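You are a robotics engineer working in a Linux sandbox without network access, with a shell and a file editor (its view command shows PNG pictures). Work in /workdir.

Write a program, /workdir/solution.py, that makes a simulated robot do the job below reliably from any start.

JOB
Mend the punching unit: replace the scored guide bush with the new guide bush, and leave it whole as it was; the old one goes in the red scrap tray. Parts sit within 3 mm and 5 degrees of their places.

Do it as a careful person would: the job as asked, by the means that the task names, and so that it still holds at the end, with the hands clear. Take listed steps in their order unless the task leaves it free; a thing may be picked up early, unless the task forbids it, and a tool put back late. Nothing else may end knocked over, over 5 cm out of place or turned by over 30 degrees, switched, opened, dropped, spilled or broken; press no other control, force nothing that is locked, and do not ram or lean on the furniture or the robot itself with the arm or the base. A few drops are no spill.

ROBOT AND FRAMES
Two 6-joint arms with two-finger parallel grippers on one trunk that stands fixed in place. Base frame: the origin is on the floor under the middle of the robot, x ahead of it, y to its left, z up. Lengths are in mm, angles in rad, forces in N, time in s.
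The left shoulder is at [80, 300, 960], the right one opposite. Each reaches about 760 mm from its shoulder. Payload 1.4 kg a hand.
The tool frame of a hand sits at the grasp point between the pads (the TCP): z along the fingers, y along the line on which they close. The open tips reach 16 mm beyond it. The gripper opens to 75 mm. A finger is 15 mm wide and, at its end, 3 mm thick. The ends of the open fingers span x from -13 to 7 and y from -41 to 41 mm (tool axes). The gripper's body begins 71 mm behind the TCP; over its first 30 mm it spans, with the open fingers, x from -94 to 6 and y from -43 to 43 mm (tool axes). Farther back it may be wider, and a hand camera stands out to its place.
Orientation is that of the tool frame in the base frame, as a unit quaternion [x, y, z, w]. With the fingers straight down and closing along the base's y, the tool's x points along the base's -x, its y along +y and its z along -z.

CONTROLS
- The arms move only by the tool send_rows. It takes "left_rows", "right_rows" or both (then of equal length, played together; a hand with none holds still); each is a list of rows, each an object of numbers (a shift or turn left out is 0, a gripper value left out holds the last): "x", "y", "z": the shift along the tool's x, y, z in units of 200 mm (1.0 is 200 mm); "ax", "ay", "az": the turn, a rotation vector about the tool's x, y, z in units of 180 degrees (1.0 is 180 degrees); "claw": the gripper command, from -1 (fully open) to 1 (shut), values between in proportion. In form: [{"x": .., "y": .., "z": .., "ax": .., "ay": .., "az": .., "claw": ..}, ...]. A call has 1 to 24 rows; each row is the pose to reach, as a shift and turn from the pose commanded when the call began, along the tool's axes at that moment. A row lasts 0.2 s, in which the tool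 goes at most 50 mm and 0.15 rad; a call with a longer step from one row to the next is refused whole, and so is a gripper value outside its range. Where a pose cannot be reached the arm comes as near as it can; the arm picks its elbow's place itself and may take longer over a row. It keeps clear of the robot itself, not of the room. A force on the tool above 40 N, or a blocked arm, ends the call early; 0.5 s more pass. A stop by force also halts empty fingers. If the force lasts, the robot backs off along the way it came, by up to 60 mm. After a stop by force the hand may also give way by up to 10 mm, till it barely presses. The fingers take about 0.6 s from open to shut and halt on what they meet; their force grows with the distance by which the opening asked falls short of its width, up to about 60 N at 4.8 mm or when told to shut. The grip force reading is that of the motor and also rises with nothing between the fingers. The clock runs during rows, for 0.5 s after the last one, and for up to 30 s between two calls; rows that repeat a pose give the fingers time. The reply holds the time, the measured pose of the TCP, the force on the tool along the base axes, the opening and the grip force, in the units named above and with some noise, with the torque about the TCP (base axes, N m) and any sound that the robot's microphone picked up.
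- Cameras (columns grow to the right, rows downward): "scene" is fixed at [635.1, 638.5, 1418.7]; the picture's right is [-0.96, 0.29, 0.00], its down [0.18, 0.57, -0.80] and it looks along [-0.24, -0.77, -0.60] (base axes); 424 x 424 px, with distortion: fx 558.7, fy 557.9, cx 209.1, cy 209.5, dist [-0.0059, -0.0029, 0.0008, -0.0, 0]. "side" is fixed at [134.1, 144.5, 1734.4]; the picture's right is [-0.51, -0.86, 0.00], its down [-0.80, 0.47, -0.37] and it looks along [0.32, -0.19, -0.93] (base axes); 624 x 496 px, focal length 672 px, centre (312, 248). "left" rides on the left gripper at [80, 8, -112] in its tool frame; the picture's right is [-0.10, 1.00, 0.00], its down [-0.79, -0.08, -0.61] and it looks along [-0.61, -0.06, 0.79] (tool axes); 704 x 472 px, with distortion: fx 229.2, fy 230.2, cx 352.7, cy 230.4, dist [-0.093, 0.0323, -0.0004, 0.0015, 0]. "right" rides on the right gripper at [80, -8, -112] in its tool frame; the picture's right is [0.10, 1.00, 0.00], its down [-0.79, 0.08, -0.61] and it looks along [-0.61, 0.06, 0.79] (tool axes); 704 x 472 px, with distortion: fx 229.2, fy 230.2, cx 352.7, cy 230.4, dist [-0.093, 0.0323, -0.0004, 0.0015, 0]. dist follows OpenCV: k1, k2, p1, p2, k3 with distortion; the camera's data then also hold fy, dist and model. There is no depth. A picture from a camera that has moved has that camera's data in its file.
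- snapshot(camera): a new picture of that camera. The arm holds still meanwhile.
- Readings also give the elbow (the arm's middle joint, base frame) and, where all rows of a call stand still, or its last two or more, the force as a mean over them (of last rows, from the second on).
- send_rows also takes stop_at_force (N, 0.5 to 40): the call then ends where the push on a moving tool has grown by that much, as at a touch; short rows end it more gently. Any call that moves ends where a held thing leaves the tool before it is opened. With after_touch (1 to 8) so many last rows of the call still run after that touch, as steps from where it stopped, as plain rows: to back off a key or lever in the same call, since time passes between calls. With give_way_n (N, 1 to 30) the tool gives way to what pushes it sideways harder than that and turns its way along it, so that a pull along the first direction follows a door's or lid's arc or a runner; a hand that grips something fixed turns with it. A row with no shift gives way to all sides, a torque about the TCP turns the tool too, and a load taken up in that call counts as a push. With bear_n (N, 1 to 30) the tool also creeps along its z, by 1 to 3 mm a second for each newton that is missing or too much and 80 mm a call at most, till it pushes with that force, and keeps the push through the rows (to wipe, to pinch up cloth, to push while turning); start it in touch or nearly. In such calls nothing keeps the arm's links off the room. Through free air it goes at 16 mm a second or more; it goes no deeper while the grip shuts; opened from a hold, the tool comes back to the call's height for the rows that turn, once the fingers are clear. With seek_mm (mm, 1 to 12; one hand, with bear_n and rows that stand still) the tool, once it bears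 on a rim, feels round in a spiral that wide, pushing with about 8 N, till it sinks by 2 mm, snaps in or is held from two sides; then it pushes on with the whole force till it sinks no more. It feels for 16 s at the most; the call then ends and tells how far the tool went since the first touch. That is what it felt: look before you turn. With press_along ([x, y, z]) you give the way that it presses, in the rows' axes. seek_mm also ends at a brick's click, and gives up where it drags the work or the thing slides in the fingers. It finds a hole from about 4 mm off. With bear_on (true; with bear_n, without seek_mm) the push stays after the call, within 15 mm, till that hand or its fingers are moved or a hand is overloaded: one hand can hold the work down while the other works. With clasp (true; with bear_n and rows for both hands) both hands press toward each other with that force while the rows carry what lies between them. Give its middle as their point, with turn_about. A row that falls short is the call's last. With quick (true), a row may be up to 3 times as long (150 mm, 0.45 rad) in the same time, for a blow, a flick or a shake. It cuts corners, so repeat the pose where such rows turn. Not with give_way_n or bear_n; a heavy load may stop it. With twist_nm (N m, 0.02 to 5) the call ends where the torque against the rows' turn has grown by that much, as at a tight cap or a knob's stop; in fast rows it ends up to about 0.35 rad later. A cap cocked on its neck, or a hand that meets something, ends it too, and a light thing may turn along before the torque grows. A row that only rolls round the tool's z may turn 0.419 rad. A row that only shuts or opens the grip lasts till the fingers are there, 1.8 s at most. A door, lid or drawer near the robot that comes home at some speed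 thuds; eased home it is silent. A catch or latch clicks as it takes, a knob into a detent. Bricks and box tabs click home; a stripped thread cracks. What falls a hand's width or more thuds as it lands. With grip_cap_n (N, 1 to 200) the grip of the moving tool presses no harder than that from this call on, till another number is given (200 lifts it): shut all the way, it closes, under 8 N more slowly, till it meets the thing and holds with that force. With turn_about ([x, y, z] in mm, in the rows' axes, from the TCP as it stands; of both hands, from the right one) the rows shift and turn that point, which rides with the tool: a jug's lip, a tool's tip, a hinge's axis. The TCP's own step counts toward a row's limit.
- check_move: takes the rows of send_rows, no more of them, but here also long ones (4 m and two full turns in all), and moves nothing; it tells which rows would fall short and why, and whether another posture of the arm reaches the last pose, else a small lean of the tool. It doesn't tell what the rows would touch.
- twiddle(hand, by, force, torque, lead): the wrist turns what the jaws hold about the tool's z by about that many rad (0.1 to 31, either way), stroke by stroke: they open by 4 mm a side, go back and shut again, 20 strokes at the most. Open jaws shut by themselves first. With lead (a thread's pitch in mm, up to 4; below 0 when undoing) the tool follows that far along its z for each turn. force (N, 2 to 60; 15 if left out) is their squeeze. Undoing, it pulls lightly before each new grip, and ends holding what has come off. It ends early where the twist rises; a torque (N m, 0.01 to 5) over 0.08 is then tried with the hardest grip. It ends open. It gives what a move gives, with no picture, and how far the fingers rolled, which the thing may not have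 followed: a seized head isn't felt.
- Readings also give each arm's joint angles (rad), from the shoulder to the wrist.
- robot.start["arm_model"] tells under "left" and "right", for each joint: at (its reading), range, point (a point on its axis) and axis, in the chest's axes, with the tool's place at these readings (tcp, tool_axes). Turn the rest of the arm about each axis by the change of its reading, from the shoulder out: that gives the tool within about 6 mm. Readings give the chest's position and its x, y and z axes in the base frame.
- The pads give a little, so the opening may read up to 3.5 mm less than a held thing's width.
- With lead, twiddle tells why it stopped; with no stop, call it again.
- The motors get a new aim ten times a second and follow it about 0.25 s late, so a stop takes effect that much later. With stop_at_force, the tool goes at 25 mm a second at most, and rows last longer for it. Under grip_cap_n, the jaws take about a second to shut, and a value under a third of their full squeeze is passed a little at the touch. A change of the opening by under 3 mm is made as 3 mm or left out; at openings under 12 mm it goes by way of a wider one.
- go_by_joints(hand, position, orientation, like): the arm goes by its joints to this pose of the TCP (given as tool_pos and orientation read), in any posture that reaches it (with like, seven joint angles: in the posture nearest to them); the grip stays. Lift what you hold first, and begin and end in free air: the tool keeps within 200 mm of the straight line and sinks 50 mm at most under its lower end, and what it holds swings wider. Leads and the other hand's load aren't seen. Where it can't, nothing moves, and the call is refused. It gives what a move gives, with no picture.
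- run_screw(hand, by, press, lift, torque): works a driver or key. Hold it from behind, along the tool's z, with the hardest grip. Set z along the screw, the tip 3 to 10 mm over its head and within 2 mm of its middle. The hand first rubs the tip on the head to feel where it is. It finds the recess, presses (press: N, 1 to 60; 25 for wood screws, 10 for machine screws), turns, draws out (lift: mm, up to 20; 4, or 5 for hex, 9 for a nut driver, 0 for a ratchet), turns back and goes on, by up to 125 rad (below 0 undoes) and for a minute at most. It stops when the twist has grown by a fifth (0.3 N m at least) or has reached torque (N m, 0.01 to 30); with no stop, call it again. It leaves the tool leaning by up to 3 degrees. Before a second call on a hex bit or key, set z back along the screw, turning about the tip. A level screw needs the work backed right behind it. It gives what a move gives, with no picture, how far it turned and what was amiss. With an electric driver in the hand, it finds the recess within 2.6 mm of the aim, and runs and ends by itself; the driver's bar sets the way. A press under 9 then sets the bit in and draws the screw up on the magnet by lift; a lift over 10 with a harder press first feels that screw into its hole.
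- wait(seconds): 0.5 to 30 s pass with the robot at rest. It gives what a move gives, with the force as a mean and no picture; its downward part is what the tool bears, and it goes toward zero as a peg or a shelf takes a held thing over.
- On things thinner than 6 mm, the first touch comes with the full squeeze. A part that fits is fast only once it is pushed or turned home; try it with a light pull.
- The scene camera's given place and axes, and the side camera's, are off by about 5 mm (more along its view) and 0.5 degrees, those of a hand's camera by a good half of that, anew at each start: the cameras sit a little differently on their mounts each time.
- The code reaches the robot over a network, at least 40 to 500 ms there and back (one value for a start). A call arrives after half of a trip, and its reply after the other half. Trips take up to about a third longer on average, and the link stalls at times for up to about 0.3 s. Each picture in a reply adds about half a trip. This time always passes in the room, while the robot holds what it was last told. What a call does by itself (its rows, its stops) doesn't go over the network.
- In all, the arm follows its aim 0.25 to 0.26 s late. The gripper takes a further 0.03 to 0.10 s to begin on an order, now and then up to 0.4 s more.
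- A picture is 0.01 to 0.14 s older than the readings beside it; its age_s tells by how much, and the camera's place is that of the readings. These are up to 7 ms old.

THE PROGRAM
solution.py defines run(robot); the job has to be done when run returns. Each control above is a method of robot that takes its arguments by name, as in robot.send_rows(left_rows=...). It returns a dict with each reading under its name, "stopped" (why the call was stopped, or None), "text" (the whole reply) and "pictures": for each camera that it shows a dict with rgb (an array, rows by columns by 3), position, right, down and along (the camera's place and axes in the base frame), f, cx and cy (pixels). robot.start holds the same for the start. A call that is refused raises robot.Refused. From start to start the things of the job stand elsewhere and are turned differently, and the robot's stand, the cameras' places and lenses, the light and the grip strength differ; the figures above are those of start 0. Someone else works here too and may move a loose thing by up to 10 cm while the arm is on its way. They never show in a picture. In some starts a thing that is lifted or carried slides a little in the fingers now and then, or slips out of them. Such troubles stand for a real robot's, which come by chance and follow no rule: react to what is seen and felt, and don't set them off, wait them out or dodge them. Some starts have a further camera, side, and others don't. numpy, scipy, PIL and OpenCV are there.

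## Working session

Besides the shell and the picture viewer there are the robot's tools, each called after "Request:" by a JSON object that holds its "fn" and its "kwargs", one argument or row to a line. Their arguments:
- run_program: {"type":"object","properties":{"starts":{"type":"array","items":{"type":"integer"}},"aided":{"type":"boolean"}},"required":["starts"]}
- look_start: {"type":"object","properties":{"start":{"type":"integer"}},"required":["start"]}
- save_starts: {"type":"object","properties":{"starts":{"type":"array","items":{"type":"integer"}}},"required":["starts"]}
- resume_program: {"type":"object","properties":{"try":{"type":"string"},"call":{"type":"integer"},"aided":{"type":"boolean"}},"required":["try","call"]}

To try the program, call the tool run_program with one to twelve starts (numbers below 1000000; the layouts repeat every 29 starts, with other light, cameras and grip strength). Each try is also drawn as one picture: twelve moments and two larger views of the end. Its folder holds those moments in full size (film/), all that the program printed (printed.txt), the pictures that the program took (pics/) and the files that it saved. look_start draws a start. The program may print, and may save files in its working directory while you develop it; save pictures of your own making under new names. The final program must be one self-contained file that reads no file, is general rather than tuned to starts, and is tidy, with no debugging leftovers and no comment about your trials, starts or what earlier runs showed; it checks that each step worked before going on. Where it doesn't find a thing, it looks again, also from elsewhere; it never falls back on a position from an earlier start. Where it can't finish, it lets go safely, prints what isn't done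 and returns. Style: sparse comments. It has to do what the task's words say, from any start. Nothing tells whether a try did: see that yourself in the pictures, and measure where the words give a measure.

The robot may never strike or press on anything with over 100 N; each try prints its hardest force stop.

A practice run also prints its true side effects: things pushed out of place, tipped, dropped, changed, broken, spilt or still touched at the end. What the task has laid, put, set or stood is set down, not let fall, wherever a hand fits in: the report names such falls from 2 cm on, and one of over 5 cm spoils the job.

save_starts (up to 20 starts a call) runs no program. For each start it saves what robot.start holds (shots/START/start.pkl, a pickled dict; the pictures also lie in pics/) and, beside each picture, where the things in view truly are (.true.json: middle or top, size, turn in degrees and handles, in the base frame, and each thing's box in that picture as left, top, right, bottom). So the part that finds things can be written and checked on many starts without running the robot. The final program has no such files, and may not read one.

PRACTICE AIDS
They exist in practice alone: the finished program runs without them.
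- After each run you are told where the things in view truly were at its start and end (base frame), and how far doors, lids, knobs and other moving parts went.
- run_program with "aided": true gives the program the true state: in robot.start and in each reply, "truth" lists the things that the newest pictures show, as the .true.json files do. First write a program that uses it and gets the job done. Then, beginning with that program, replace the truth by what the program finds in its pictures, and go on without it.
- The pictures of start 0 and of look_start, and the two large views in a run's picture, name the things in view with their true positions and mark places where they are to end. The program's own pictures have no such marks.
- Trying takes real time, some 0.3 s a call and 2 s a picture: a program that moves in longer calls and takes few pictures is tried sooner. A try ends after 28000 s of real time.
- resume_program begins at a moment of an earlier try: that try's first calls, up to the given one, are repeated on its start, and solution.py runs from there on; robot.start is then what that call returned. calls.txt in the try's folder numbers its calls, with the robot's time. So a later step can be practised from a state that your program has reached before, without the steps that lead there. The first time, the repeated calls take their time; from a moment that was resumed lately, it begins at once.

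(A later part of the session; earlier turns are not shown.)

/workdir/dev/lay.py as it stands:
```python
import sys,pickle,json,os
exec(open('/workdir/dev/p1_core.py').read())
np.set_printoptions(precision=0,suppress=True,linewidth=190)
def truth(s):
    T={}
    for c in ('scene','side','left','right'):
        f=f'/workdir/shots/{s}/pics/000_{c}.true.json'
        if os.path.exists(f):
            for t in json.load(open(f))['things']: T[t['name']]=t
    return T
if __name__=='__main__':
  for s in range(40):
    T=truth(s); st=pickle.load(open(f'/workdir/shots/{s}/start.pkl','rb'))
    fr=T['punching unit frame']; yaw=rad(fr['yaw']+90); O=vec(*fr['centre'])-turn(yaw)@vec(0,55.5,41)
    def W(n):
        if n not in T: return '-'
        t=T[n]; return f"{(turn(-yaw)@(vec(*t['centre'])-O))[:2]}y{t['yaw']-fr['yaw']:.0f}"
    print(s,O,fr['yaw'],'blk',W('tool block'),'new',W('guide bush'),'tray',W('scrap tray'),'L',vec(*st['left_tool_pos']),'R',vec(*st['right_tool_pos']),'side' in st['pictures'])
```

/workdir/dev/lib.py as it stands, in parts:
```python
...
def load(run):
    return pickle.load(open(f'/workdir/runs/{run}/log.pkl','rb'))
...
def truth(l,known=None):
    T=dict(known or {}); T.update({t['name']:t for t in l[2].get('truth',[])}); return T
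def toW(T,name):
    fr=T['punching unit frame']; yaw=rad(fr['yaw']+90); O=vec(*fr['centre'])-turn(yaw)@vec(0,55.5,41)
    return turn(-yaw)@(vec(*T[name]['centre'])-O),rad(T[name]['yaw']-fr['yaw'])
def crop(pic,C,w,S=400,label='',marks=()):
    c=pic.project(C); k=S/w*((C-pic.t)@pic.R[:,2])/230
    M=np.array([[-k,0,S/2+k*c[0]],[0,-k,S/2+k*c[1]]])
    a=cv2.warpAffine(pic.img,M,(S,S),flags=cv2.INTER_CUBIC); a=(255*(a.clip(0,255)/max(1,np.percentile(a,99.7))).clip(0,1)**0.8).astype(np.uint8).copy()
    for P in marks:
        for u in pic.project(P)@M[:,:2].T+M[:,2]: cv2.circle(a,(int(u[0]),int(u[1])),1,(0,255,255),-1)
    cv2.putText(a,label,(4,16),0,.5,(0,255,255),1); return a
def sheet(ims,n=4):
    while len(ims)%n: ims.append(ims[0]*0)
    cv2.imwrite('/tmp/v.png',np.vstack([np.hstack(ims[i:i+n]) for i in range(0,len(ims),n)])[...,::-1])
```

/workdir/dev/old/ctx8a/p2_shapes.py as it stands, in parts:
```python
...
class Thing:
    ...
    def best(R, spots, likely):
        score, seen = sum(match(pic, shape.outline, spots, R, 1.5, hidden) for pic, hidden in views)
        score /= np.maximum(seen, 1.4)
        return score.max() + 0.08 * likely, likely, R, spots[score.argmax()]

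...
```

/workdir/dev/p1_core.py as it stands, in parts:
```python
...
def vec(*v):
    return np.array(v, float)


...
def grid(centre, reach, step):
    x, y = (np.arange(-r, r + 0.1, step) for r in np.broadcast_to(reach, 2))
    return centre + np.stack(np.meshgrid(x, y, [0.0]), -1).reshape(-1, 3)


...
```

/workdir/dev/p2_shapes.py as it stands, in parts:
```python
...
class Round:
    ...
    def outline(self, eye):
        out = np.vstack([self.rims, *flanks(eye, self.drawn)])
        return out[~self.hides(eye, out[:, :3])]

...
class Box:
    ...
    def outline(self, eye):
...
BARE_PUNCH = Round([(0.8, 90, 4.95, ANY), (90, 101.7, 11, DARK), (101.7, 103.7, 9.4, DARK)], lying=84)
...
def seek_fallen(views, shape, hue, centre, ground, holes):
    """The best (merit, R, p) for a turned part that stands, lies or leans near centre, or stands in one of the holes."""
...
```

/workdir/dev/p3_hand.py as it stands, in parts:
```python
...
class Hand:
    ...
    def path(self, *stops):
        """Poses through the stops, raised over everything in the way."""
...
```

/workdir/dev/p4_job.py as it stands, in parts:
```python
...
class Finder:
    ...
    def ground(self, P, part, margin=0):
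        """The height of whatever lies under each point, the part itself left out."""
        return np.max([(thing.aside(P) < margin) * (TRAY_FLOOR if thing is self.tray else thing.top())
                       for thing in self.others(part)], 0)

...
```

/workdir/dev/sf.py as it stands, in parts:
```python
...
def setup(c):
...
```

```bash
cd /workdir && cat dev/tape.py dev/lib.py dev/sum.py dev/show.py dev/full.py dev/sf.py; df -h /workdir | tail -1; du -sh runs
```

```text
SHAPES={k:v for k,v in globals().items() if isinstance(v,(Round,Box))}
def freeze(job):
    if job is None or job.hand is None: return None
    name={id(v):k for k,v in SHAPES.items()}
    def th(t): d=dict(t.__dict__); d['shape']=name.get(id(t.shape)) or t.shape.waist-5; del d['whole'],d['home']; return d
    def ha(h):
        d={k:v for k,v in h.__dict__.items() if k not in('robot','things','arm')}
        d['held']=h.held and job.things.index(h.held); d['mount']=dict(h.mount.__dict__); return d
    return pickle.dumps(([th(t) for t in job.things],[ha(h) for h in job.hands],job.hands.index(job.hand)))
def restore(robot,run,n):
    start,calls,states=pickle.load(open(f'/workdir/runs/{run}/tape.pkl','rb'))
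    robot.start=start; job=Job(robot); robot.job=job
    things,hands,k=pickle.loads(states[n])
    for t,d in zip(job.things,things): t.__dict__.update(d); t.shape=SHAPES[d['shape']] if isinstance(d['shape'],str) else punch_shape(d['shape'])
    for h,d in zip(job.hands,hands):
        h.mount.__dict__.update(d.pop('mount')); h.__dict__.update(d); h.held=None if d['held'] is None else job.things[d['held']]
    job.hand=job.hands[k]
    return job
DROPS,SEED={},0
class Tape:
    def __init__(self,robot):
        self.robot,self.calls,self.states,self.job=robot,[],[],None
        self.start,self.Refused=robot.start,robot.Refused
    def __getattr__(self,name):
        def call(**kw):
            self.states.append(freeze(self.job))
            if name=='send_rows': self.spoil(kw,sys._getframe(1))
            r=getattr(self.robot,name)(**kw)
            self.calls.append(name); return r
        return call
    def spoil(self,kw,f):
        part=self.job and self.job.hand and self.job.hand.held
        if not part or DROPS.get(part.name,0)<=0: return
        if not hasattr(Tape,'rng'): Tape.rng=np.random.default_rng(int(self.start['pictures']['scene']['rgb'].astype(int).sum())+SEED)
        names=[]; g=f
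        while g: names.append(g.f_code.co_name); g=g.f_back
        rows=next(iter(kw.values()))
        if 'travel' not in names or 'lay' in names or Tape.rng.random()>(.15 if 'rise' in names else len(rows)/13): return
        k=int(Tape.rng.integers(0,min(11 if part.name=='punch' else 16,len(rows)))); DROPS[part.name]-=1
        rows[k]['claw']=float(1-(part.width+9)/37.5); del rows[k+3:]
        self.job.hand.aim=self.job.hand.goal=f.f_locals['fine'][f.f_locals['i']+len(rows)-1]
        rows+=[dict(rows[-1],claw=c) for c in (rows[k]['claw'],1.,1.,1.,1.)]
    def save(self):
        self.states.append(freeze(self.job)); pickle.dump((self.start,self.calls,self.states),open('tape.pkl','wb'))
import sys,pickle,time,glob
exec(''.join(open(f'/workdir/dev/{p}.py').read() for p in ('p1_core','p2_shapes','p3_hand')))
np.set_printoptions(precision=1,suppress=True,linewidth=200)
def load(run):
    return pickle.load(open(f'/workdir/runs/{run}/log.pkl','rb'))
def looks(run): return [l for l in load(run) if l[0]=='look']
def picture(l):
    d=l[4]; pic=Picture(l[2]['pictures'][d['side']]); pic.R,pic.t,pic.tcp,pic.axes,pic.eye=d['R'],d['t'],d['tcp'],d['axes'],d['eye']; pic.gap=d['gap']; return pic
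def truth(l,known=None):
    T=dict(known or {}); T.update({t['name']:t for t in l[2].get('truth',[])}); return T
def toW(T,name):
    fr=T['punching unit frame']; yaw=rad(fr['yaw']+90); O=vec(*fr['centre'])-turn(yaw)@vec(0,55.5,41)
    return turn(-yaw)@(vec(*T[name]['centre'])-O),rad(T[name]['yaw']-fr['yaw'])
def crop(pic,C,w,S=400,label='',marks=()):
    c=pic.project(C); k=S/w*((C-pic.t)@pic.R[:,2])/230
    M=np.array([[-k,0,S/2+k*c[0]],[0,-k,S/2+k*c[1]]])
    a=cv2.warpAffine(pic.img,M,(S,S),flags=cv2.INTER_CUBIC); a=(255*(a.clip(0,255)/max(1,np.percentile(a,99.7))).clip(0,1)**0.8).astype(np.uint8).copy()
    for P in marks:
        for u in pic.project(P)@M[:,:2].T+M[:,2]: cv2.circle(a,(int(u[0]),int(u[1])),1,(0,255,255),-1)
    cv2.putText(a,label,(4,16),0,.5,(0,255,255),1); return a
def sheet(ims,n=4):
    while len(ims)%n: ims.append(ims[0]*0)
    cv2.imwrite('/tmp/v.png',np.vstack([np.hstack(ims[i:i+n]) for i in range(0,len(ims),n)])[...,::-1])
exec(open('/workdir/dev/lib.py').read())
NAME={'punch':('headed punch',52),'spring':('stripper spring',17),'scored bush':('scored guide bush',27.5),'new bush':('guide bush',27.5)}
def f(v): return '('+' '.join(f'{x:.0f}' for x in np.ravel(v))+')'
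for run in sys.argv[1:]:
    run=run.rstrip('/').split('/')[-1]; print('==',run,open(f'/workdir/runs/{run}/printed.txt').read()[-300:].replace('\n',' | ')); T={}; k=-1; call=0; notes=[]
    for l in load(run):
        if l[0]=='look':
            k+=1; call+=1; T=truth(l,T); notes=[n for n in l[4]['notes'] if n[0]=='any']
            if not l[4]['share']>.62 and l[1]!='lookout': print(f'  {k} unplaced {l[1]} {l[4]["share"]:.2f}')
            if notes: 
                b=sorted(notes,key=lambda n:-n[2]-n[3]); o=[n for n in b if norm(n[4]-b[0][4])>12]
                print(f'  {k} any',*b[0][1:4],'other',*(o[0][1:4] if o else ''))
        elif l[0]=='send':
            call+=1
            if l[2]['stopped']: print('  STOP',l[2]['stopped'][:70])
        elif l[0]=='drop': print(f' {k} c{call} drop',l[1],f(l[2]))
        elif l[0]=='astray' and 'slipped' not in l[1]: print(f' {k} c{call}',l[1])
        elif l[0]=='turn': print('  turn',l[2],'at',round(l[3]),'sw/pitch',l[5],l[6],'->',f(l[7]),l[8],l[9])
        elif l[0]=='found':
            n,h=NAME[l[1]]; c=l[2]+h*l[3]
            print('  found',l[1],f(c),f't{np.degrees(np.arccos(np.clip(l[3][2],-1,1))):.0f}',*(['err',f(c-toW(T,n)[0]),'T',T[n].get('tilt')] if n in T else []))
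exec(open('/workdir/dev/lib.py').read())
NAME={'punch':('spring collar',85),'spring':('stripper spring',17),'scored bush':('scored guide bush',27.5),'new bush':('guide bush',27.5)}
def f(v): return '('+' '.join(f'{x:.1f}' for x in np.ravel(v))+')'
def fmt(n): return ' '.join(f(x) if isinstance(x,np.ndarray) else str(x) for x in n)
run=sys.argv[1]; a,b=(int(sys.argv[2]),int(sys.argv[3])) if len(sys.argv)>3 else (0,9999); sends='s' in sys.argv[4:]
k=-1; T={}; call=0
for l in load(run):
    if l[0]=='send':
        call+=1
        if sends and a<=k<b: r=l[2]; s=l[1]; print(f"      c{call} n{l[7]} t{r['clock']:.0f} tcp{f(l[5][0])} lag{f(vec(*r[s+'_tool_pos'])-l[3])} F{f(r[s+'_ft_force'])} Mz{r[s+'_moment'][2]} g{r[s+'_finger_gap']} {r['stopped'] or ''}", l[6] and list(l[6]) or '')
        elif l[2]['stopped'] or 'out of reach' in l[2]['text']:
            if a<=k<b: print('   STOP',call,l[2]['stopped'],[x for x in l[2]['text'].split('\n') if 'reach' in x])
    elif l[0]=='look':
        k+=1; call+=1; T=truth(l,T); d=l[4]
        if not a<=k<b: continue
        t=f"{k} c{call} {l[1]} {d['share']:.2f}/{d['count']} tcp{f(d['tcp'])} g{d['gap']:.1f}"
        if d['held']:
            R,p=d['things'][d['held']]; t+=f" part{f(p)} tilt{f(np.degrees(R[:2,2]))}"
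            n,h=NAME[d['held']]
            if n in truth(l) and 'punching unit frame' in T: t+=f" err{f(p+R[:,2]*h-toW(T,n)[0])} T{T[n].get('tilt')}"
        print(t,'|'.join(fmt(n) for n in d['notes']))
    elif l[0] in('rub','wring'):
        if a<=k<b: print(f(l[2])+(f'F{l[3]:.0f}' if l[0]=='wring' else ''),end=' ')
    elif l[0] not in('mount',) and a<=k<b: print('  ',fmt(l[:2]),*[f(np.r_[x[0],np.degrees(x[1:])]) if l[0]=='plan' else f(x) if isinstance(x,np.ndarray) else x for x in l[2:]])
exec(open('/workdir/dev/lib.py').read())
ims=[]
for a in sys.argv[1:]:
    run,idx=a.split(':'); L=looks(run)
    for i in map(int,idx.split(',')):
        pic=picture(L[i]); im=pic.img[::-1,::-1].clip(0,255); im=(255*(im/np.percentile(im,99.5)).clip(0,1)**.8).astype(np.uint8)[60:].copy()
        cv2.putText(im,f'{run[-9:]} {i} {L[i][1]}',(4,16),0,.5,(0,255,255),1); ims.append(im)
sheet(ims,min(2,len(ims)))
exec(open('/workdir/dev/lib.py').read())
exec(open('/workdir/dev/p4_job.py').read().split('class Grip')[0])
NAME={'punch':('headed punch',52),'spring':('stripper spring',17),'scored bush':('scored guide bush',27.5),'new bush':('guide bush',27.5)}
import os
def cases():
    if os.path.exists('/tmp/cases.pkl'): return pickle.load(open('/tmp/cases.pkl','rb'))
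    out=[]
    for run in sorted(os.listdir('/workdir/runs')):
        if run<'028' or not os.path.exists(f'/workdir/runs/{run}/log.pkl'): continue
        L=load(run); T={}; k=-1; vs=[]; part=None
        for l in L:
            if l[0]=='drop': part=l[1]
            if l[0]=='astray':
                for n in NAME:
                    if n in l[1]: part=n
            if l[0]=='look':
                k+=1; T=truth(l,T)
                if l[1] in('views','recover') and l[4]['share']>.62: vs.append(l)
                elif l[1] not in('views','recover'): vs=[]
                if any(n[0]=='any' for n in l[4]['notes']):
                    seen=[t['name'] for v in vs[-3:] for t in v[2].get('truth',[])]
                    n=NAME[part][0]
                    out.append(dict(run=run,k=k,part=part,vs=vs[-3:],true=toW(T,n)[0] if n in seen else None,tilt=T[n].get('tilt') if n in T else None,notes=l[4]['notes'])); vs=[]
    pickle.dump(out,open('/tmp/cases.pkl','wb')); return out
class H: pass
def setup(c):
    F=Finder.__new__(Finder)
    F.frame,F.block,F.tray=Thing('frame',FRAME),Thing('tool block',BLOCK),Thing('scrap tray',TRAY)
    F.old,F.new=Thing("scored bush", OLD_BUSH, SEAT, DARK), Thing("new bush", NEW_BUSH, SEAT, YELLOW)
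    F.spring,F.punch=Thing("spring", SPRING, SPIGOT, RED), Thing("punch", PUNCH, BORE, DARK)
    F.things=[F.frame,F.block,F.tray,F.old,F.new,F.spring,F.punch]
    d=c['vs'][-1][4]
    for t in F.things: t.R,t.p=d['things'][t.name]
    if norm(F.punch.p[:2])>10: F.punch.shape=COLLAR
    part=next(t for t in F.things if t.name==c['part']); views=[]
    for l in c['vs']:
        pic=picture(l); pic.log={'notes':[]}; h=H(); h.gap=pic.gap; h.things=F.things
        views.append((pic,Hand.hider(h,pic,part)))
    p=views[0][0]; 
    target=np.mean([v[0].tcp+40*unit(np.cross(v[0].axes[:,1],Z)) for v in views],0)*(1,1,0)
    return F,part,views,target
if __name__=='__main__':
  for i,c in enumerate(cases()):
    if len(sys.argv)>1 and str(i) not in sys.argv[1].split(','): continue
    F,part,views,target=setup(c); t=time.time()
    holes=part.home+np.arange(56)[:,None]*Z
    r=seek_fallen(views,part.whole,part.hue,target,lambda P:F.ground(P,part,-2),holes)
    N=[n for v in views for n in v[0].log['notes'] if n[0]=='any']; tr=c['true']
    good=[n for n in N if tr is not None and norm(n[4]-tr)<9]; bad=[n for n in N if tr is None or norm(n[4]-tr)>=9]
    b=lambda N: max([(round(n[2]+n[3],2),n[1],n[2],n[3],float(n[5]),int(norm(n[4]-tr)) if tr is not None else 0) for n in N],default='')
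    print(i,c['run'][2:].replace('start',''),c['k'],c['part'][:3],len(views),None if tr is None else tr.round().astype(int),'' if tr is None else int(np.abs(tr-target)[:2].max()),c['tilt'],'good',b(good),'bad',b(bad)[:1],'FOUND' if r else '-',flush=True)
/dev/vda        252G   12G   70G  15% /
9.7G	runs
```

```bash
cd /workdir && mkdir -p dev/old/ctx10a && cp dev/p?_*.py dev/old/ctx10a/ && cat > dev/pc.py <<'EOF'
exec(open('/workdir/dev/sf.py').read().split("if __name__")[0])
CASES=[('035_start%d'%s,None) for s in (1,2,5,6,7,12,13,20)]+[('036_start41',None),('034_start14',None)]
def getcase(run):
    L=load(run); T={}; vs=[]; on=False
    for l in L:
        if l[0]=='drop' and l[1]=='punch': on=True
        if l[0]=='look':
            T=truth(l,T)
            if on and l[1] in('views','recover') and l[4]['share']>.62: vs.append((l,dict(T)))
    return vs
if __name__=='__main__':
    out={}
    for run,_ in CASES:
        vs=getcase(run); best=None
        for g in (vs[:3],vs[3:6]):
            if not g: continue
            c=dict(vs=[v[0] for v in g],part='punch'); F,part,views,target=setup(c); T=g[-1][1]
            holes=np.vstack([part.home+np.arange(0,56,2)[:,None]*Z,grid(F.block.p+6*Z,104,3)])
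            m,R,p=seek_fallen(views,BARE_PUNCH,part.hue,target,lambda P:F.ground(P,part,-2),holes)
            if best is None or m>best[0]: best=(m,R,p,c,T)
            if m>1.4: break
        m,R,p,c,T=best; out[run]=best
        print(run,round(m,2),p,round(np.degrees(np.arccos(R[2,2]))),'err',p+52*R[:,2]-toW(T,'headed punch')[0],T['headed punch'].get('tilt'),'collar',toW(T,'spring collar')[0],T['spring collar'].get('tilt'),flush=True)
    pickle.dump(out,open('/tmp/pc.pkl','wb'))
EOF
time python3 dev/pc.py
```

```text
035_start1 1.64 [-0.2 -2.4 99.1] 5 err [ 1.5 -0.5 -0.1] 5 collar [  1.    0.5 131. ] 0
035_start2 1.76 [-1.6 -3.4 97.7] 2 err [ 1.2 -1.8 -1.4] 2 collar [ -2.   -1.5 131. ] 0
035_start5 1.8 [ 1.2 -1.  44.7] 1 err [ 1.5 -0.1 -1.3] 0 collar [  0.   -0.5 131. ] 0
035_start6 1.45 [ 64.8 -93.7   5.9] 84 err [88.8 66.2 -1.1] 82 collar [ -17.  -180.5   17. ] 82
035_start7 1.19 [ -1.  -57.3  -0.9] 1 err [-1.5 -3.8 -0.9] 8 collar [  2.  -47.5   5. ] 0
035_start12 1.37 [ 12.7 -26.7   0.4] 1 err [ 1.6 12.7  1.4] 14 collar [  9.  -51.5   7. ] 7
Still running in the background as job /tmp/bash_jobs.1000/1bd3495e54ed (pid 10567).
```

```bash
cat /tmp/bash_jobs.1000/1bd3495e54ed/stdout | tail -5; cat /tmp/bash_jobs.1000/1bd3495e54ed/stderr; cd /workdir; python3 - <<'EOF'
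exec(open('/workdir/dev/pc.py').read().split("if __name__")[0])
out=pickle.load(open('/tmp/pc.pkl','rb')); ims=[]
for run in ('035_start6','035_start7','035_start12'):
    m,R,p,c,T=out[run]; F,part,views,target=setup(c)
    for pic,h in views:
        ims.append(crop(pic,toW(T,'headed punch')[0] if run!='035_start6' else vec(20,-130,10),300 if run=='035_start6' else 180,380,run,[BARE_PUNCH.outline((pic.t-p)@R)[:,:3]@R.T+p]))
sheet(ims,3)
EOF
```

```text
035_start12 1.37 [ 12.7 -26.7   0.4] 1 err [ 1.6 12.7  1.4] 14 collar [  9.  -51.5   7. ] 7
035_start13 1.13 [  82.  -104.     4.7] 84 err [  76.2 -111.2  -42. ] 11 collar [  2.  -51.5   6. ] 4
035_start20 1.41 [  27.5 -319.3    5.5] 84 err [0.2 6.3 2.7] 86 collar [ 26.  -47.5   5. ] 0
036_start41 1.92 [ 1.  -0.6 45. ] 0 err [ 1.  -1.2 -1. ] 0 collar [  1.    0.5 131. ] 0
034_start14 1.53 [  43.5 -276.1    3.4] 84 err [1.8 2.9 0.9] 86 collar [  5.  -49.5   5. ] 180

real	14m46.536s
user	14m44.605s
sys	0m0.348sTraceback (most recent call last):
  File "<stdin>", line 1, in <module>
  File "<string>", line 1
    exec(open('/workdir/dev/sf.py').read().split("
                                                 ^
SyntaxError: unterminated string literal (detected at line 1)
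```

View /tmp/v.png

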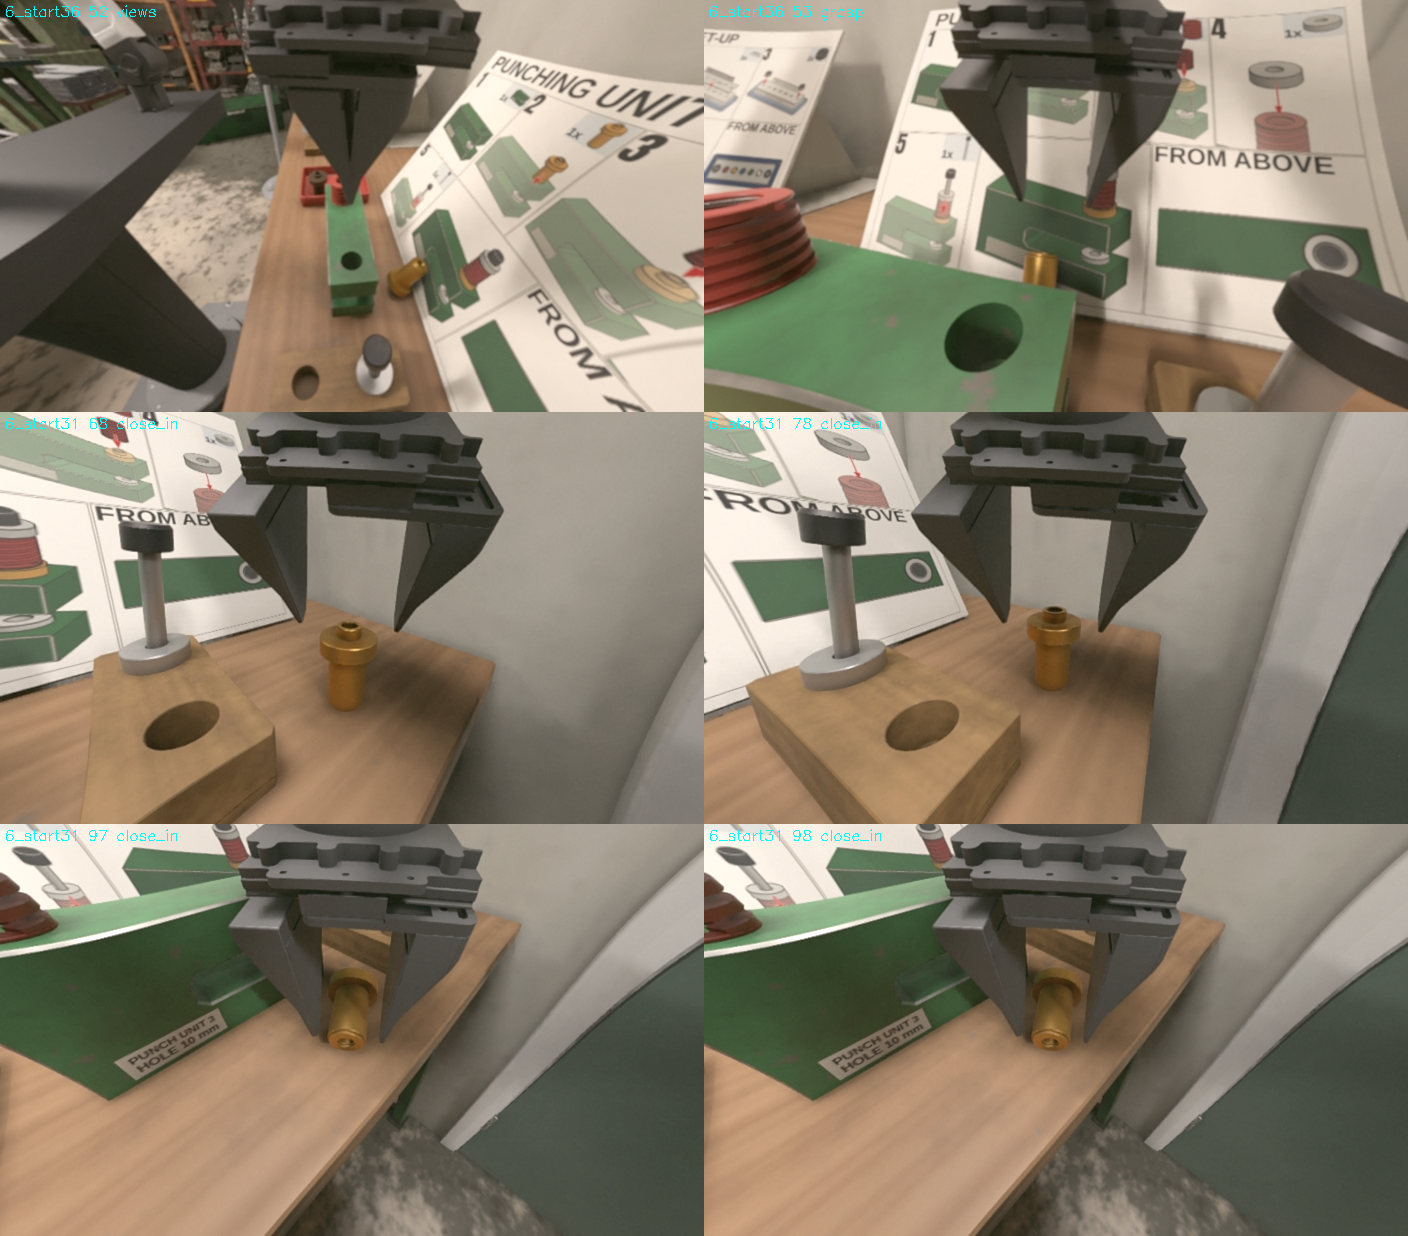

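```bash
cd /workdir; python3 - <<'EOF'
s=open('/workdir/dev/pc.py').read()
open('/workdir/dev/pc0.py','w').write(s[:s.index("if __name__=='__main__'")])
exec(open('/workdir/dev/pc0.py').read())
out=pickle.load(open('/tmp/pc.pkl','rb')); ims=[]
for run in ('035_start6','035_start7','035_start12'):
    m,R,p,c,T=out[run]; F,part,views,target=setup(c)
    for pic,h in views:
        ims.append(crop(pic,toW(T,'headed punch')[0] if run!='035_start6' else vec(20,-130,10),300 if run=='035_start6' else 180,380,run,[BARE_PUNCH.outline((pic.t-p)@R)[:,:3]@R.T+p]))
sheet(ims,3)
EOF
```

```text
(no output)
```

View /tmp/v.png

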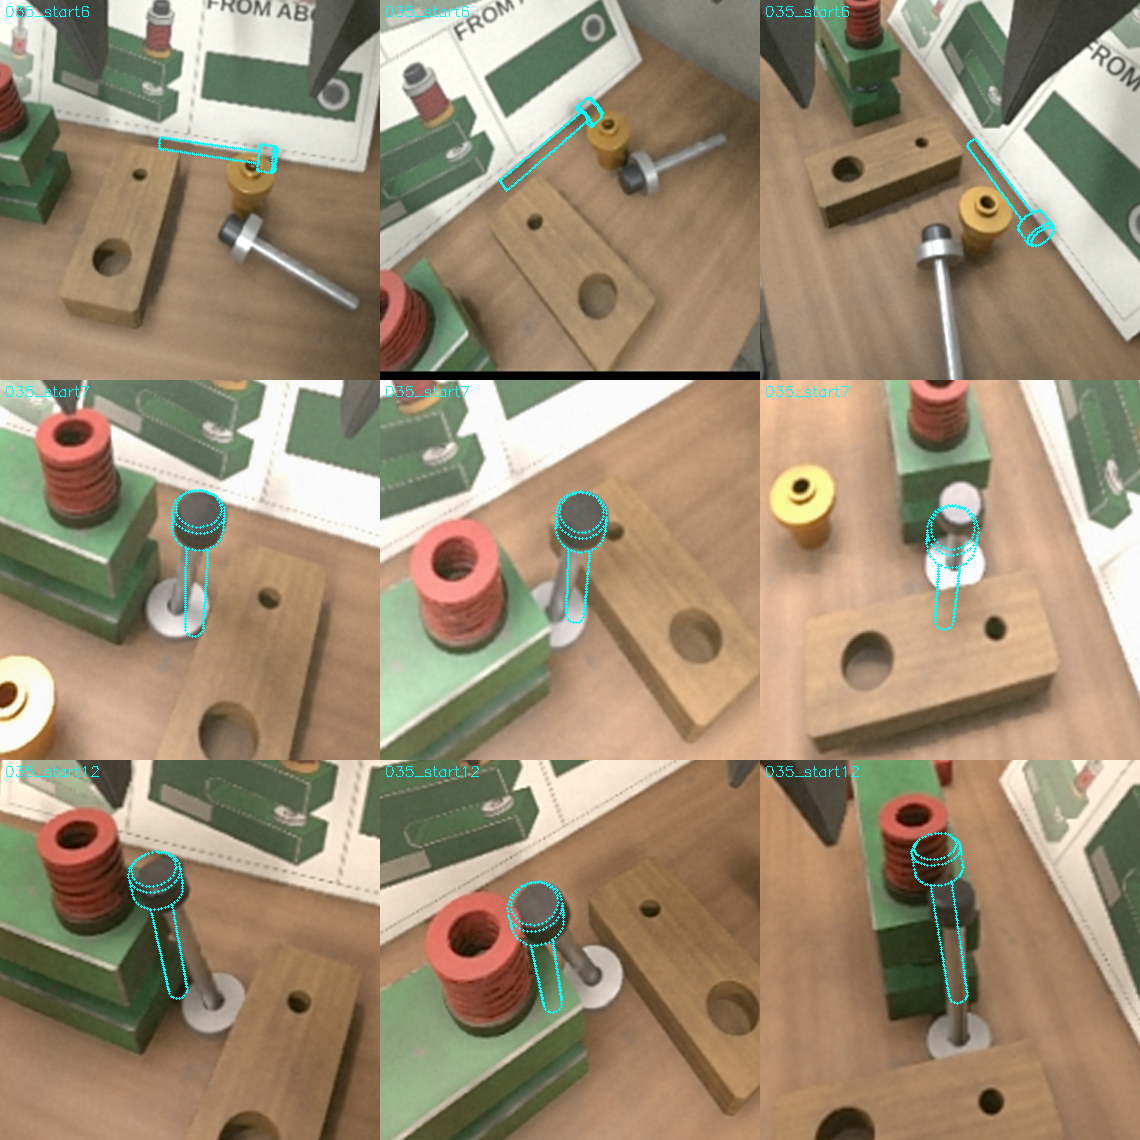

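```bash
cd /workdir; python3 dev/show.py 036_start30 0 12 s | cut -c1-190 | tail -28; python3 dev/sum.py runs/036_start30 | head -20; python3 dev/lay.py 2>/dev/null | head -32
```

```text
      c16 n4 t50 tcp(-0.9 0.2 161.0) lag(-0.2 -1.5 -9.8) F(4.0 1.4 -1.0) Mz0.08 g55.9  
6 c17 close_in 0.95/311 tcp(-0.3 -1.0 160.3) g55.9 
      c18 n2 t52 tcp(-2.4 -1.0 154.7) lag(0.1 -1.5 0.2) F(3.5 -0.2 1.3) Mz0.05 g55.9  
      c19 n1 t53 tcp(-3.9 -1.5 150.6) lag(-1.0 -1.8 1.8) F(2.2 1.0 1.0) Mz0.02 g55.9  
      c20 n1 t54 tcp(-3.0 -1.7 149.0) lag(-0.6 -2.0 3.6) F(0.3 -0.3 0.7) Mz-0.03 g55.9  
      c21 n1 t55 tcp(-2.7 -1.1 147.0) lag(-0.2 -1.6 5.3) F(3.2 1.6 1.2) Mz0.03 g55.9  
      c22 n1 t56 tcp(-3.3 -1.6 144.0) lag(-0.8 -2.0 4.2) F(-1.2 -0.6 0.9) Mz0.0 g55.9  
7 c23 close_in 0.94/305 tcp(-2.5 -1.0 144.7) g55.9 
   miss punch 1 (-0.2 -0.1 0.2)
      c24 n3 t58 tcp(-3.2 -0.7 144.4) lag(-0.8 -1.8 4.1) F(-3.3 -1.6 0.1) Mz-0.04 g32.7  
8 c25 grasp 0.95/312 tcp(-2.5 -0.8 144.6) g32.7 
      c26 n6 t61 tcp(-3.9 -1.1 164.5) lag(-2.8 -3.0 -18.1) F(-0.7 -0.4 -3.2) Mz0.0 g32.7  
      c27 n7 t63 tcp(-3.1 -0.4 192.9) lag(-1.3 -2.0 -15.8) F(-5.5 -2.8 -4.9) Mz0.04 g32.7  
      c28 n7 t66 tcp(-4.1 -0.9 217.3) lag(-1.4 -1.9 -4.5) F(-4.2 -1.6 -3.2) Mz0.0 g32.7  
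      c29 n7 t68 tcp(-3.4 -0.8 241.1) lag(-0.7 -1.6 -3.3) F(-1.2 -0.7 -1.7) Mz-0.01 g32.7  
9 c30 lift 0.89/295 tcp(-2.8 -1.8 239.4) g32.7 part(-0.8 -0.1 140.8) tilt(0.2 -0.4) err(0.5 -0.1 -1.2) T0 held 0.89 215 (0.7 0.4 0.0) (0.1 -0.3 -0.0)
      c31 n16 t72 tcp(12.0 -90.9 144.8) lag(-3.4 2.5 -3.1) F(1.8 0.0 -0.5) Mz0.03 g32.7  
10 c32 bring 0.97/311 tcp(10.1 -91.3 145.4) g32.7 part(12.6 -90.7 46.7) tilt(0.5 0.1) err(1.4 0.9 -0.3) T1 held 0.88 213 (-0.2 -0.1 -0.0) (0.0 -0.2 0.0)|seek 0.71 0.63 125 (13.9 -91.5 -0.0)
      c33 n1 t74 tcp(9.5 -92.3 144.0) lag(-4.2 2.0 0.9) F(-0.9 0.4 -0.6) Mz0.02 g32.7  
      c34 n2 t76 tcp(11.2 -92.1 142.3) lag(-3.3 2.1 2.9) F(1.3 0.6 0.3) Mz0.0 g32.7  
      c35 n2 t77 tcp(10.4 -92.3 137.4) lag(-3.9 2.0 2.9) F(0.2 0.1 0.1) Mz0.06 g32.7  
      c36 n1 t78 tcp(10.9 -92.2 135.5) lag(-3.5 2.0 3.2) F(0.2 0.6 -0.2) Mz0.03 g32.7  
11 c37 thread 0.97/312 tcp(11.5 -92.5 135.9) g32.7 part(14.7 -91.7 37.3) tilt(0.0 -0.0) err(0.7 0.7 -0.7) T0 held 0.87 210 (0.3 0.0 0.0) (0.0 -0.4 -0.0)|seek 0.68 0.62 119 (13.8 -91.4 -0.0)
      c38 n1 t80 tcp(10.4 -92.4 133.0) lag(-3.4 1.4 3.1) F(0.2 0.8 1.0) Mz0.02 g32.7  
      c39 n1 t81 tcp(10.4 -92.3 130.9) lag(-3.4 1.3 3.3) F(-0.2 -0.5 -0.9) Mz0.07 g32.7  
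      c40 n1 t82 tcp(10.3 -92.3 129.2) lag(-3.4 1.1 3.7) F(-0.5 1.0 -0.1) Mz0.03 g32.7  
      c41 n1 t83 tcp(9.9 -92.4 127.2) lag(-3.8 1.0 3.7) F(0.0 0.7 -0.5) Mz0.0 g32.7  
      c42 n2 t84 tcp(9.9 -92.4 121.5) lag(-3.7 1.0 3.0) F(0.4 0.3 -0.2) Mz0.02 g32.7  
== 036_start30 Trouble: the scored bush was not found again | Trouble: the collar has come off the punch | Not done: put the scored bush in the scrap tray; put back the punch and its collar | 
 21 c74 drop spring (1 106 106)
  24 any 1 1.08 0.82 other 89 0.58 0.32
  found spring (-2 85 99) t0 err (1 3 0) T 0
 34 c124 drop scored bush (-81 101 87)
  37 any 80 0.72 0.37 other 115 0.66 0.4
  40 any 81 0.8 0.36 other 133 0.66 0.5
  43 any 80 0.61 0.25 other 124 0.45 0.32
  47 any 81 0.67 0.37 other 104 0.6 0.42
  50 any 81 0.64 0.35 other 81 0.59 0.33
 55 c178 drop new bush (-45 -154 55)
  58 any 81 1.05 0.72 other 62 0.49 0.22
  found new bush (-73 -164 16) t81 err (3 2 0) T 81
  turn 73 at 43 sw/pitch -15 39 -> (-80 0 0) -105 -42
  68 any 1 1.06 0.84 other 155 0.75 0.33
  found new bush (-78 -1 28) t0 err (0 1 0) T 0
  STOP stopped in row 7 (right hand): the held thing left the tool; the comma
 91 c328 drop punch (12 -91 -2)
  94 any 84 0.67 0.47 other 83 0.68 0.45
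  97 any 84 0.8 0.52 other 85 0.7 0.51
0 [ 483. -122.  740.] -90.0 blk [-20. -94.]y0 new [-68. -38.]y73 tray [-10. 222.]y0 L [ 306.  301. 1021.] R [ 322. -228. 1021.] True
1 [ 483. -122.  740.] -90.0 blk [-20. -94.]y0 new [   6. -172.]y-67 tray [-10. 222.]y0 L [ 265.   77. 1021.] R [ 287. -174. 1021.] True
2 [ 483. -172.  740.] -90.0 blk [-20. -94.]y0 new [ -54. -184.]y81 tray - L [ 307.  297. 1022.] R [ 317. -234. 1021.] True
3 [ 483. -122.  740.] -90.0 blk [-20. -94.]y0 new [ 66. -88.]y170 tray [-10. 222.]y0 L [ 264.   80. 1022.] R [ 289. -169. 1022.] True
4 [ 483. -122.  740.] -90.0 blk [   8. -124.]y13 new [ -66. -130.]y61 tray [-10. 222.]y0 L [ 307.  302. 1019.] R [ 283. -176. 1021.] True
5 [ 483. -122.  740.] -90.0 blk [-20. -94.]y0 new [-62. -12.]y91 tray [-10. 222.]y0 L [ 263.   81. 1021.] R [ 323. -227. 1021.] True
6 [ 483. -122.  740.] -90.0 blk [-20. -94.]y0 new [  19. -178.]y-3 tray [-10. 222.]y0 L [ 264.   77. 1022.] R [ 276. -187. 1021.] True
7 [ 483. -122.  740.] -90.0 blk [-20. -94.]y0 new [-80.  -8.]y202 tray [-10. 222.]y0 L [ 267.   51. 1022.] R [ 285. -180. 1021.] True
8 [ 483. -122.  740.] -90.0 blk [-20. -94.]y0 new [-69. -32.]y-71 tray [-10. 222.]y0 L [ 306.  302. 1021.] R [ 274. -190. 1021.] True
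9 [ 362. -463.  740.] -135.0 blk [-20. -93.]y0 new [-75.  23.]y16 tray - L [ 309.  297. 1021.] R [ 157. -540. 1021.] True
10 [ 483. -122.  740.] -90.0 blk [-20. -94.]y0 new [  53. -178.]y120 tray [-10. 222.]y0 L [ 266.   73. 1022.] R [ 300. -257. 1021.] True
11 [ 483. -122.  740.] -90.0 blk [-20. -94.]y0 new [-76.  -4.]y237 tray [-10. 222.]y0 L [ 269.   61. 1022.] R [ 282. -177. 1020.] True
12 [ 483. -122.  740.] -90.0 blk [-20. -94.]y0 new [ -41. -170.]y-18 tray [-10. 222.]y0 L [ 307.  297. 1021.] R [ 304. -251. 1021.] True
13 [ 483. -122.  740.] -90.0 blk [-20. -94.]y0 new [ -23. -176.]y221 tray [-10. 222.]y0 L [ 265.   72. 1022.] R [ 316. -238. 1021.] True
14 [ 483. -122.  740.] -90.0 blk [-20. -94.]y0 new [ -14. -192.]y79 tray [-10. 222.]y0 L [ 269.   63. 1022.] R [ 281. -186. 1020.] True
15 [ 483. -122.  740.] -90.0 blk [-20. -94.]y0 new [ -63. -190.]y108 tray [-10. 222.]y0 L [ 268.   63. 1022.] R [ 311. -244. 1022.] True
16 [ 483. -172.  740.] -90.0 blk [ -12. -122.]y-4 new [ -88. -142.]y181 tray [-10. 222.]y0 L [ 306.  301. 1020.] R [ 300. -256. 1021.] True
17 [ 483. -122.  740.] -90.0 blk [-20. -94.]y0 new [ 83. -74.]y-88 tray [-10. 222.]y0 L [ 269.   60. 1022.] R [ 285. -175. 1022.] True
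18 [534. 220. 740.] -45.0 blk - new [ 70. -63.]y37 tray [-10. 222.]y0 L [ 322.  318. 1022.] R [ 390. -225.  886.] True
19 [ 483. -122.  740.] -90.0 blk [-20. -94.]y0 new [  34. -182.]y191 tray [-10. 222.]y0 L [ 307.  301. 1022.] R [ 302. -253. 1021.] True
20 [ 483. -122.  740.] -90.0 blk [-20. -94.]y0 new [ -61. -176.]y268 tray [-10. 222.]y0 L [ 270.   55. 1021.] R [ 303. -253. 1021.] True
21 [ 483. -122.  740.] -90.0 blk [-20. -94.]y0 new [ -24. -180.]y-27 tray [-10. 222.]y0 L [ 267.   65. 1022.] R [ 320. -229. 1021.] True
22 [ 483. -172.  740.] -90.0 blk [-20. -94.]y0 new [ -89. -186.]y244 tray [-10. 222.]y0 L [ 302.  300. 1020.] R [ 294. -264. 1021.] True
23 [ 483. -122.  740.] -90.0 blk [-20. -94.]y0 new [-79. -36.]y264 tray [-10. 222.]y0 L [ 261.   78. 1022.] R [ 291. -162. 1022.] True
24 [ 483. -122.  740.] -90.0 blk [-20. -94.]y0 new [ -44. -204.]y104 tray [-10. 222.]y0 L [ 307.  300. 1022.] R [ 315. -238. 1021.] True
25 [ 483. -122.  740.] -90.0 blk [  10. -128.]y-6 new [ -66. -128.]y249 tray [-10. 222.]y0 L [ 306.  301. 1020.] R [ 319. -233. 1021.] True
26 [ 483. -122.  740.] -90.0 blk [-20. -94.]y0 new [-68.  -8.]y131 tray [-10. 222.]y0 L [ 307.  296. 1022.] R [ 276. -189. 1021.] True
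27 [463. 220. 740.] -45.0 blk [-20. -93.]y0 new [ 70. -20.]y-18 tray [-10. 222.]y0 L [ 253.  304. 1020.] R [ 302. -246.  883.] True
28 [ 483. -122.  740.] -90.0 blk [-20. -94.]y0 new [-120.  -16.]y177 tray [-10. 222.]y0 L [ 309.  300. 1024.] R [ 301. -155. 1025.] True
29 [ 483. -122.  740.] -90.0 blk [-20. -94.]y0 new [-68. -38.]y73 tray [-10. 222.]y0 L [ 306.  301. 1020.] R [ 280. -185. 1021.] True
30 [ 483. -122.  740.] -90.0 blk [-20. -94.]y0 new [   6. -172.]y-67 tray [-10. 222.]y0 L [ 306.  299. 1020.] R [ 283. -182. 1020.] True
31 [ 483. -172.  740.] -90.0 blk [-20. -94.]y0 new [ -54. -184.]y81 tray [-10. 222.]y0 L [ 307.  302. 1021.] R [ 272. -284. 1020.] True
```

```bash
cd /workdir; python3 dev/show.py 036_start30 89 93 s | cut -c1-190 | head -24; python3 - <<'EOF'
exec(open('/workdir/dev/lib.py').read())
import os
# all real drops
for run in sorted(os.listdir('/workdir/runs')):
    if run<'022' or run[:3] in('028','029','032','033','035') or not os.path.exists(f'/workdir/runs/{run}/log.pkl'): continue
    try: L=load(run)
    except Exception as e: continue
    prev=None
    for l in L:
        if l[0]=='send': prev=l
        if l[0]=='drop' and run[:3]!='036': print(run,l[1],l[2].round(), prev[2]['stopped'] and prev[2]['stopped'][:20])
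print(len([r for r in os.listdir('/workdir/runs') if r>='022' and r[:3] not in('028','029','032','033','035')]))
EOF
```

```text
89 c318 close_in 0.97/295 tcp(12.4 -94.1 64.8) g55.9 seek 0.79 0.81 81 (11.6 -92.1 30.0)
      c319 n2 t791 tcp(9.7 -92.1 59.4) lag(4.4 -1.3 7.4) F(1.0 -0.4 1.4) Mz0.0 g55.9  
      c320 n1 t792 tcp(8.7 -92.4 55.7) lag(3.9 -1.4 7.2) F(-0.8 -0.7 1.4) Mz0.0 g55.9  
      c321 n1 t793 tcp(8.6 -92.4 52.8) lag(3.8 -1.2 6.5) F(1.5 0.5 1.5) Mz0.01 g55.9  
      c322 n1 t794 tcp(8.7 -92.6 51.7) lag(3.8 -1.3 7.1) F(0.4 0.4 0.6) Mz-0.02 g55.9  
      c323 n1 t795 tcp(8.2 -92.4 50.1) lag(3.2 -1.1 7.2) F(1.2 0.3 0.0) Mz-0.02 g55.9  
90 c324 close_in 0.99/285 tcp(8.8 -92.9 49.6) g55.9 seek 0.73 0.83 84 (11.8 -92.2 30.0)
   miss punch 0 (0.2 0.2 -0.2)
      c325 n3 t798 tcp(7.7 -92.9 48.0) lag(2.4 -1.3 5.2) F(-0.5 0.1 1.3) Mz0.02 g32.7  
91 c326 grasp 0.98/298 tcp(8.1 -93.0 48.1) g32.7 
      c327 n6 t800 tcp(8.0 -92.7 69.7) lag(-3.1 -3.0 -13.0) F(-2.1 -0.3 -3.1) Mz0.02 g32.7  
      c328 n7 t803 tcp(9.0 -92.6 95.9) lag(-1.4 -2.7 -12.4) F(0.2 0.3 -2.8) Mz-0.01 g20.8 stopped in row 7 (right hand): the held thing left the tool; the commanded pose is now the measured 
   drop punch (12.3 -91.4 -2.2)
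   astray the punch slipped out of the fingers
      c329 n6 t805 tcp(5.6 -92.6 134.8) lag(-5.0 -2.2 -14.1) F(0.5 0.0 -2.5) Mz0.01 g20.8  
      c330 n7 t807 tcp(-27.0 -99.7 191.5) lag(-2.1 -0.4 -10.6) F(-0.5 -0.4 -3.6) Mz-0.01 g20.8  
92 c331 views 0.94/307 tcp(-26.8 -99.6 189.5) g20.8 
      c332 n12 t811 tcp(-15.9 -64.7 189.0) lag(-1.0 -1.1 -0.7) F(-3.8 -1.1 -1.7) Mz0.04 g20.8  Traceback (most recent call last):
  File "<stdin>", line 11, in <module>
IndexError: tuple index out of range
```

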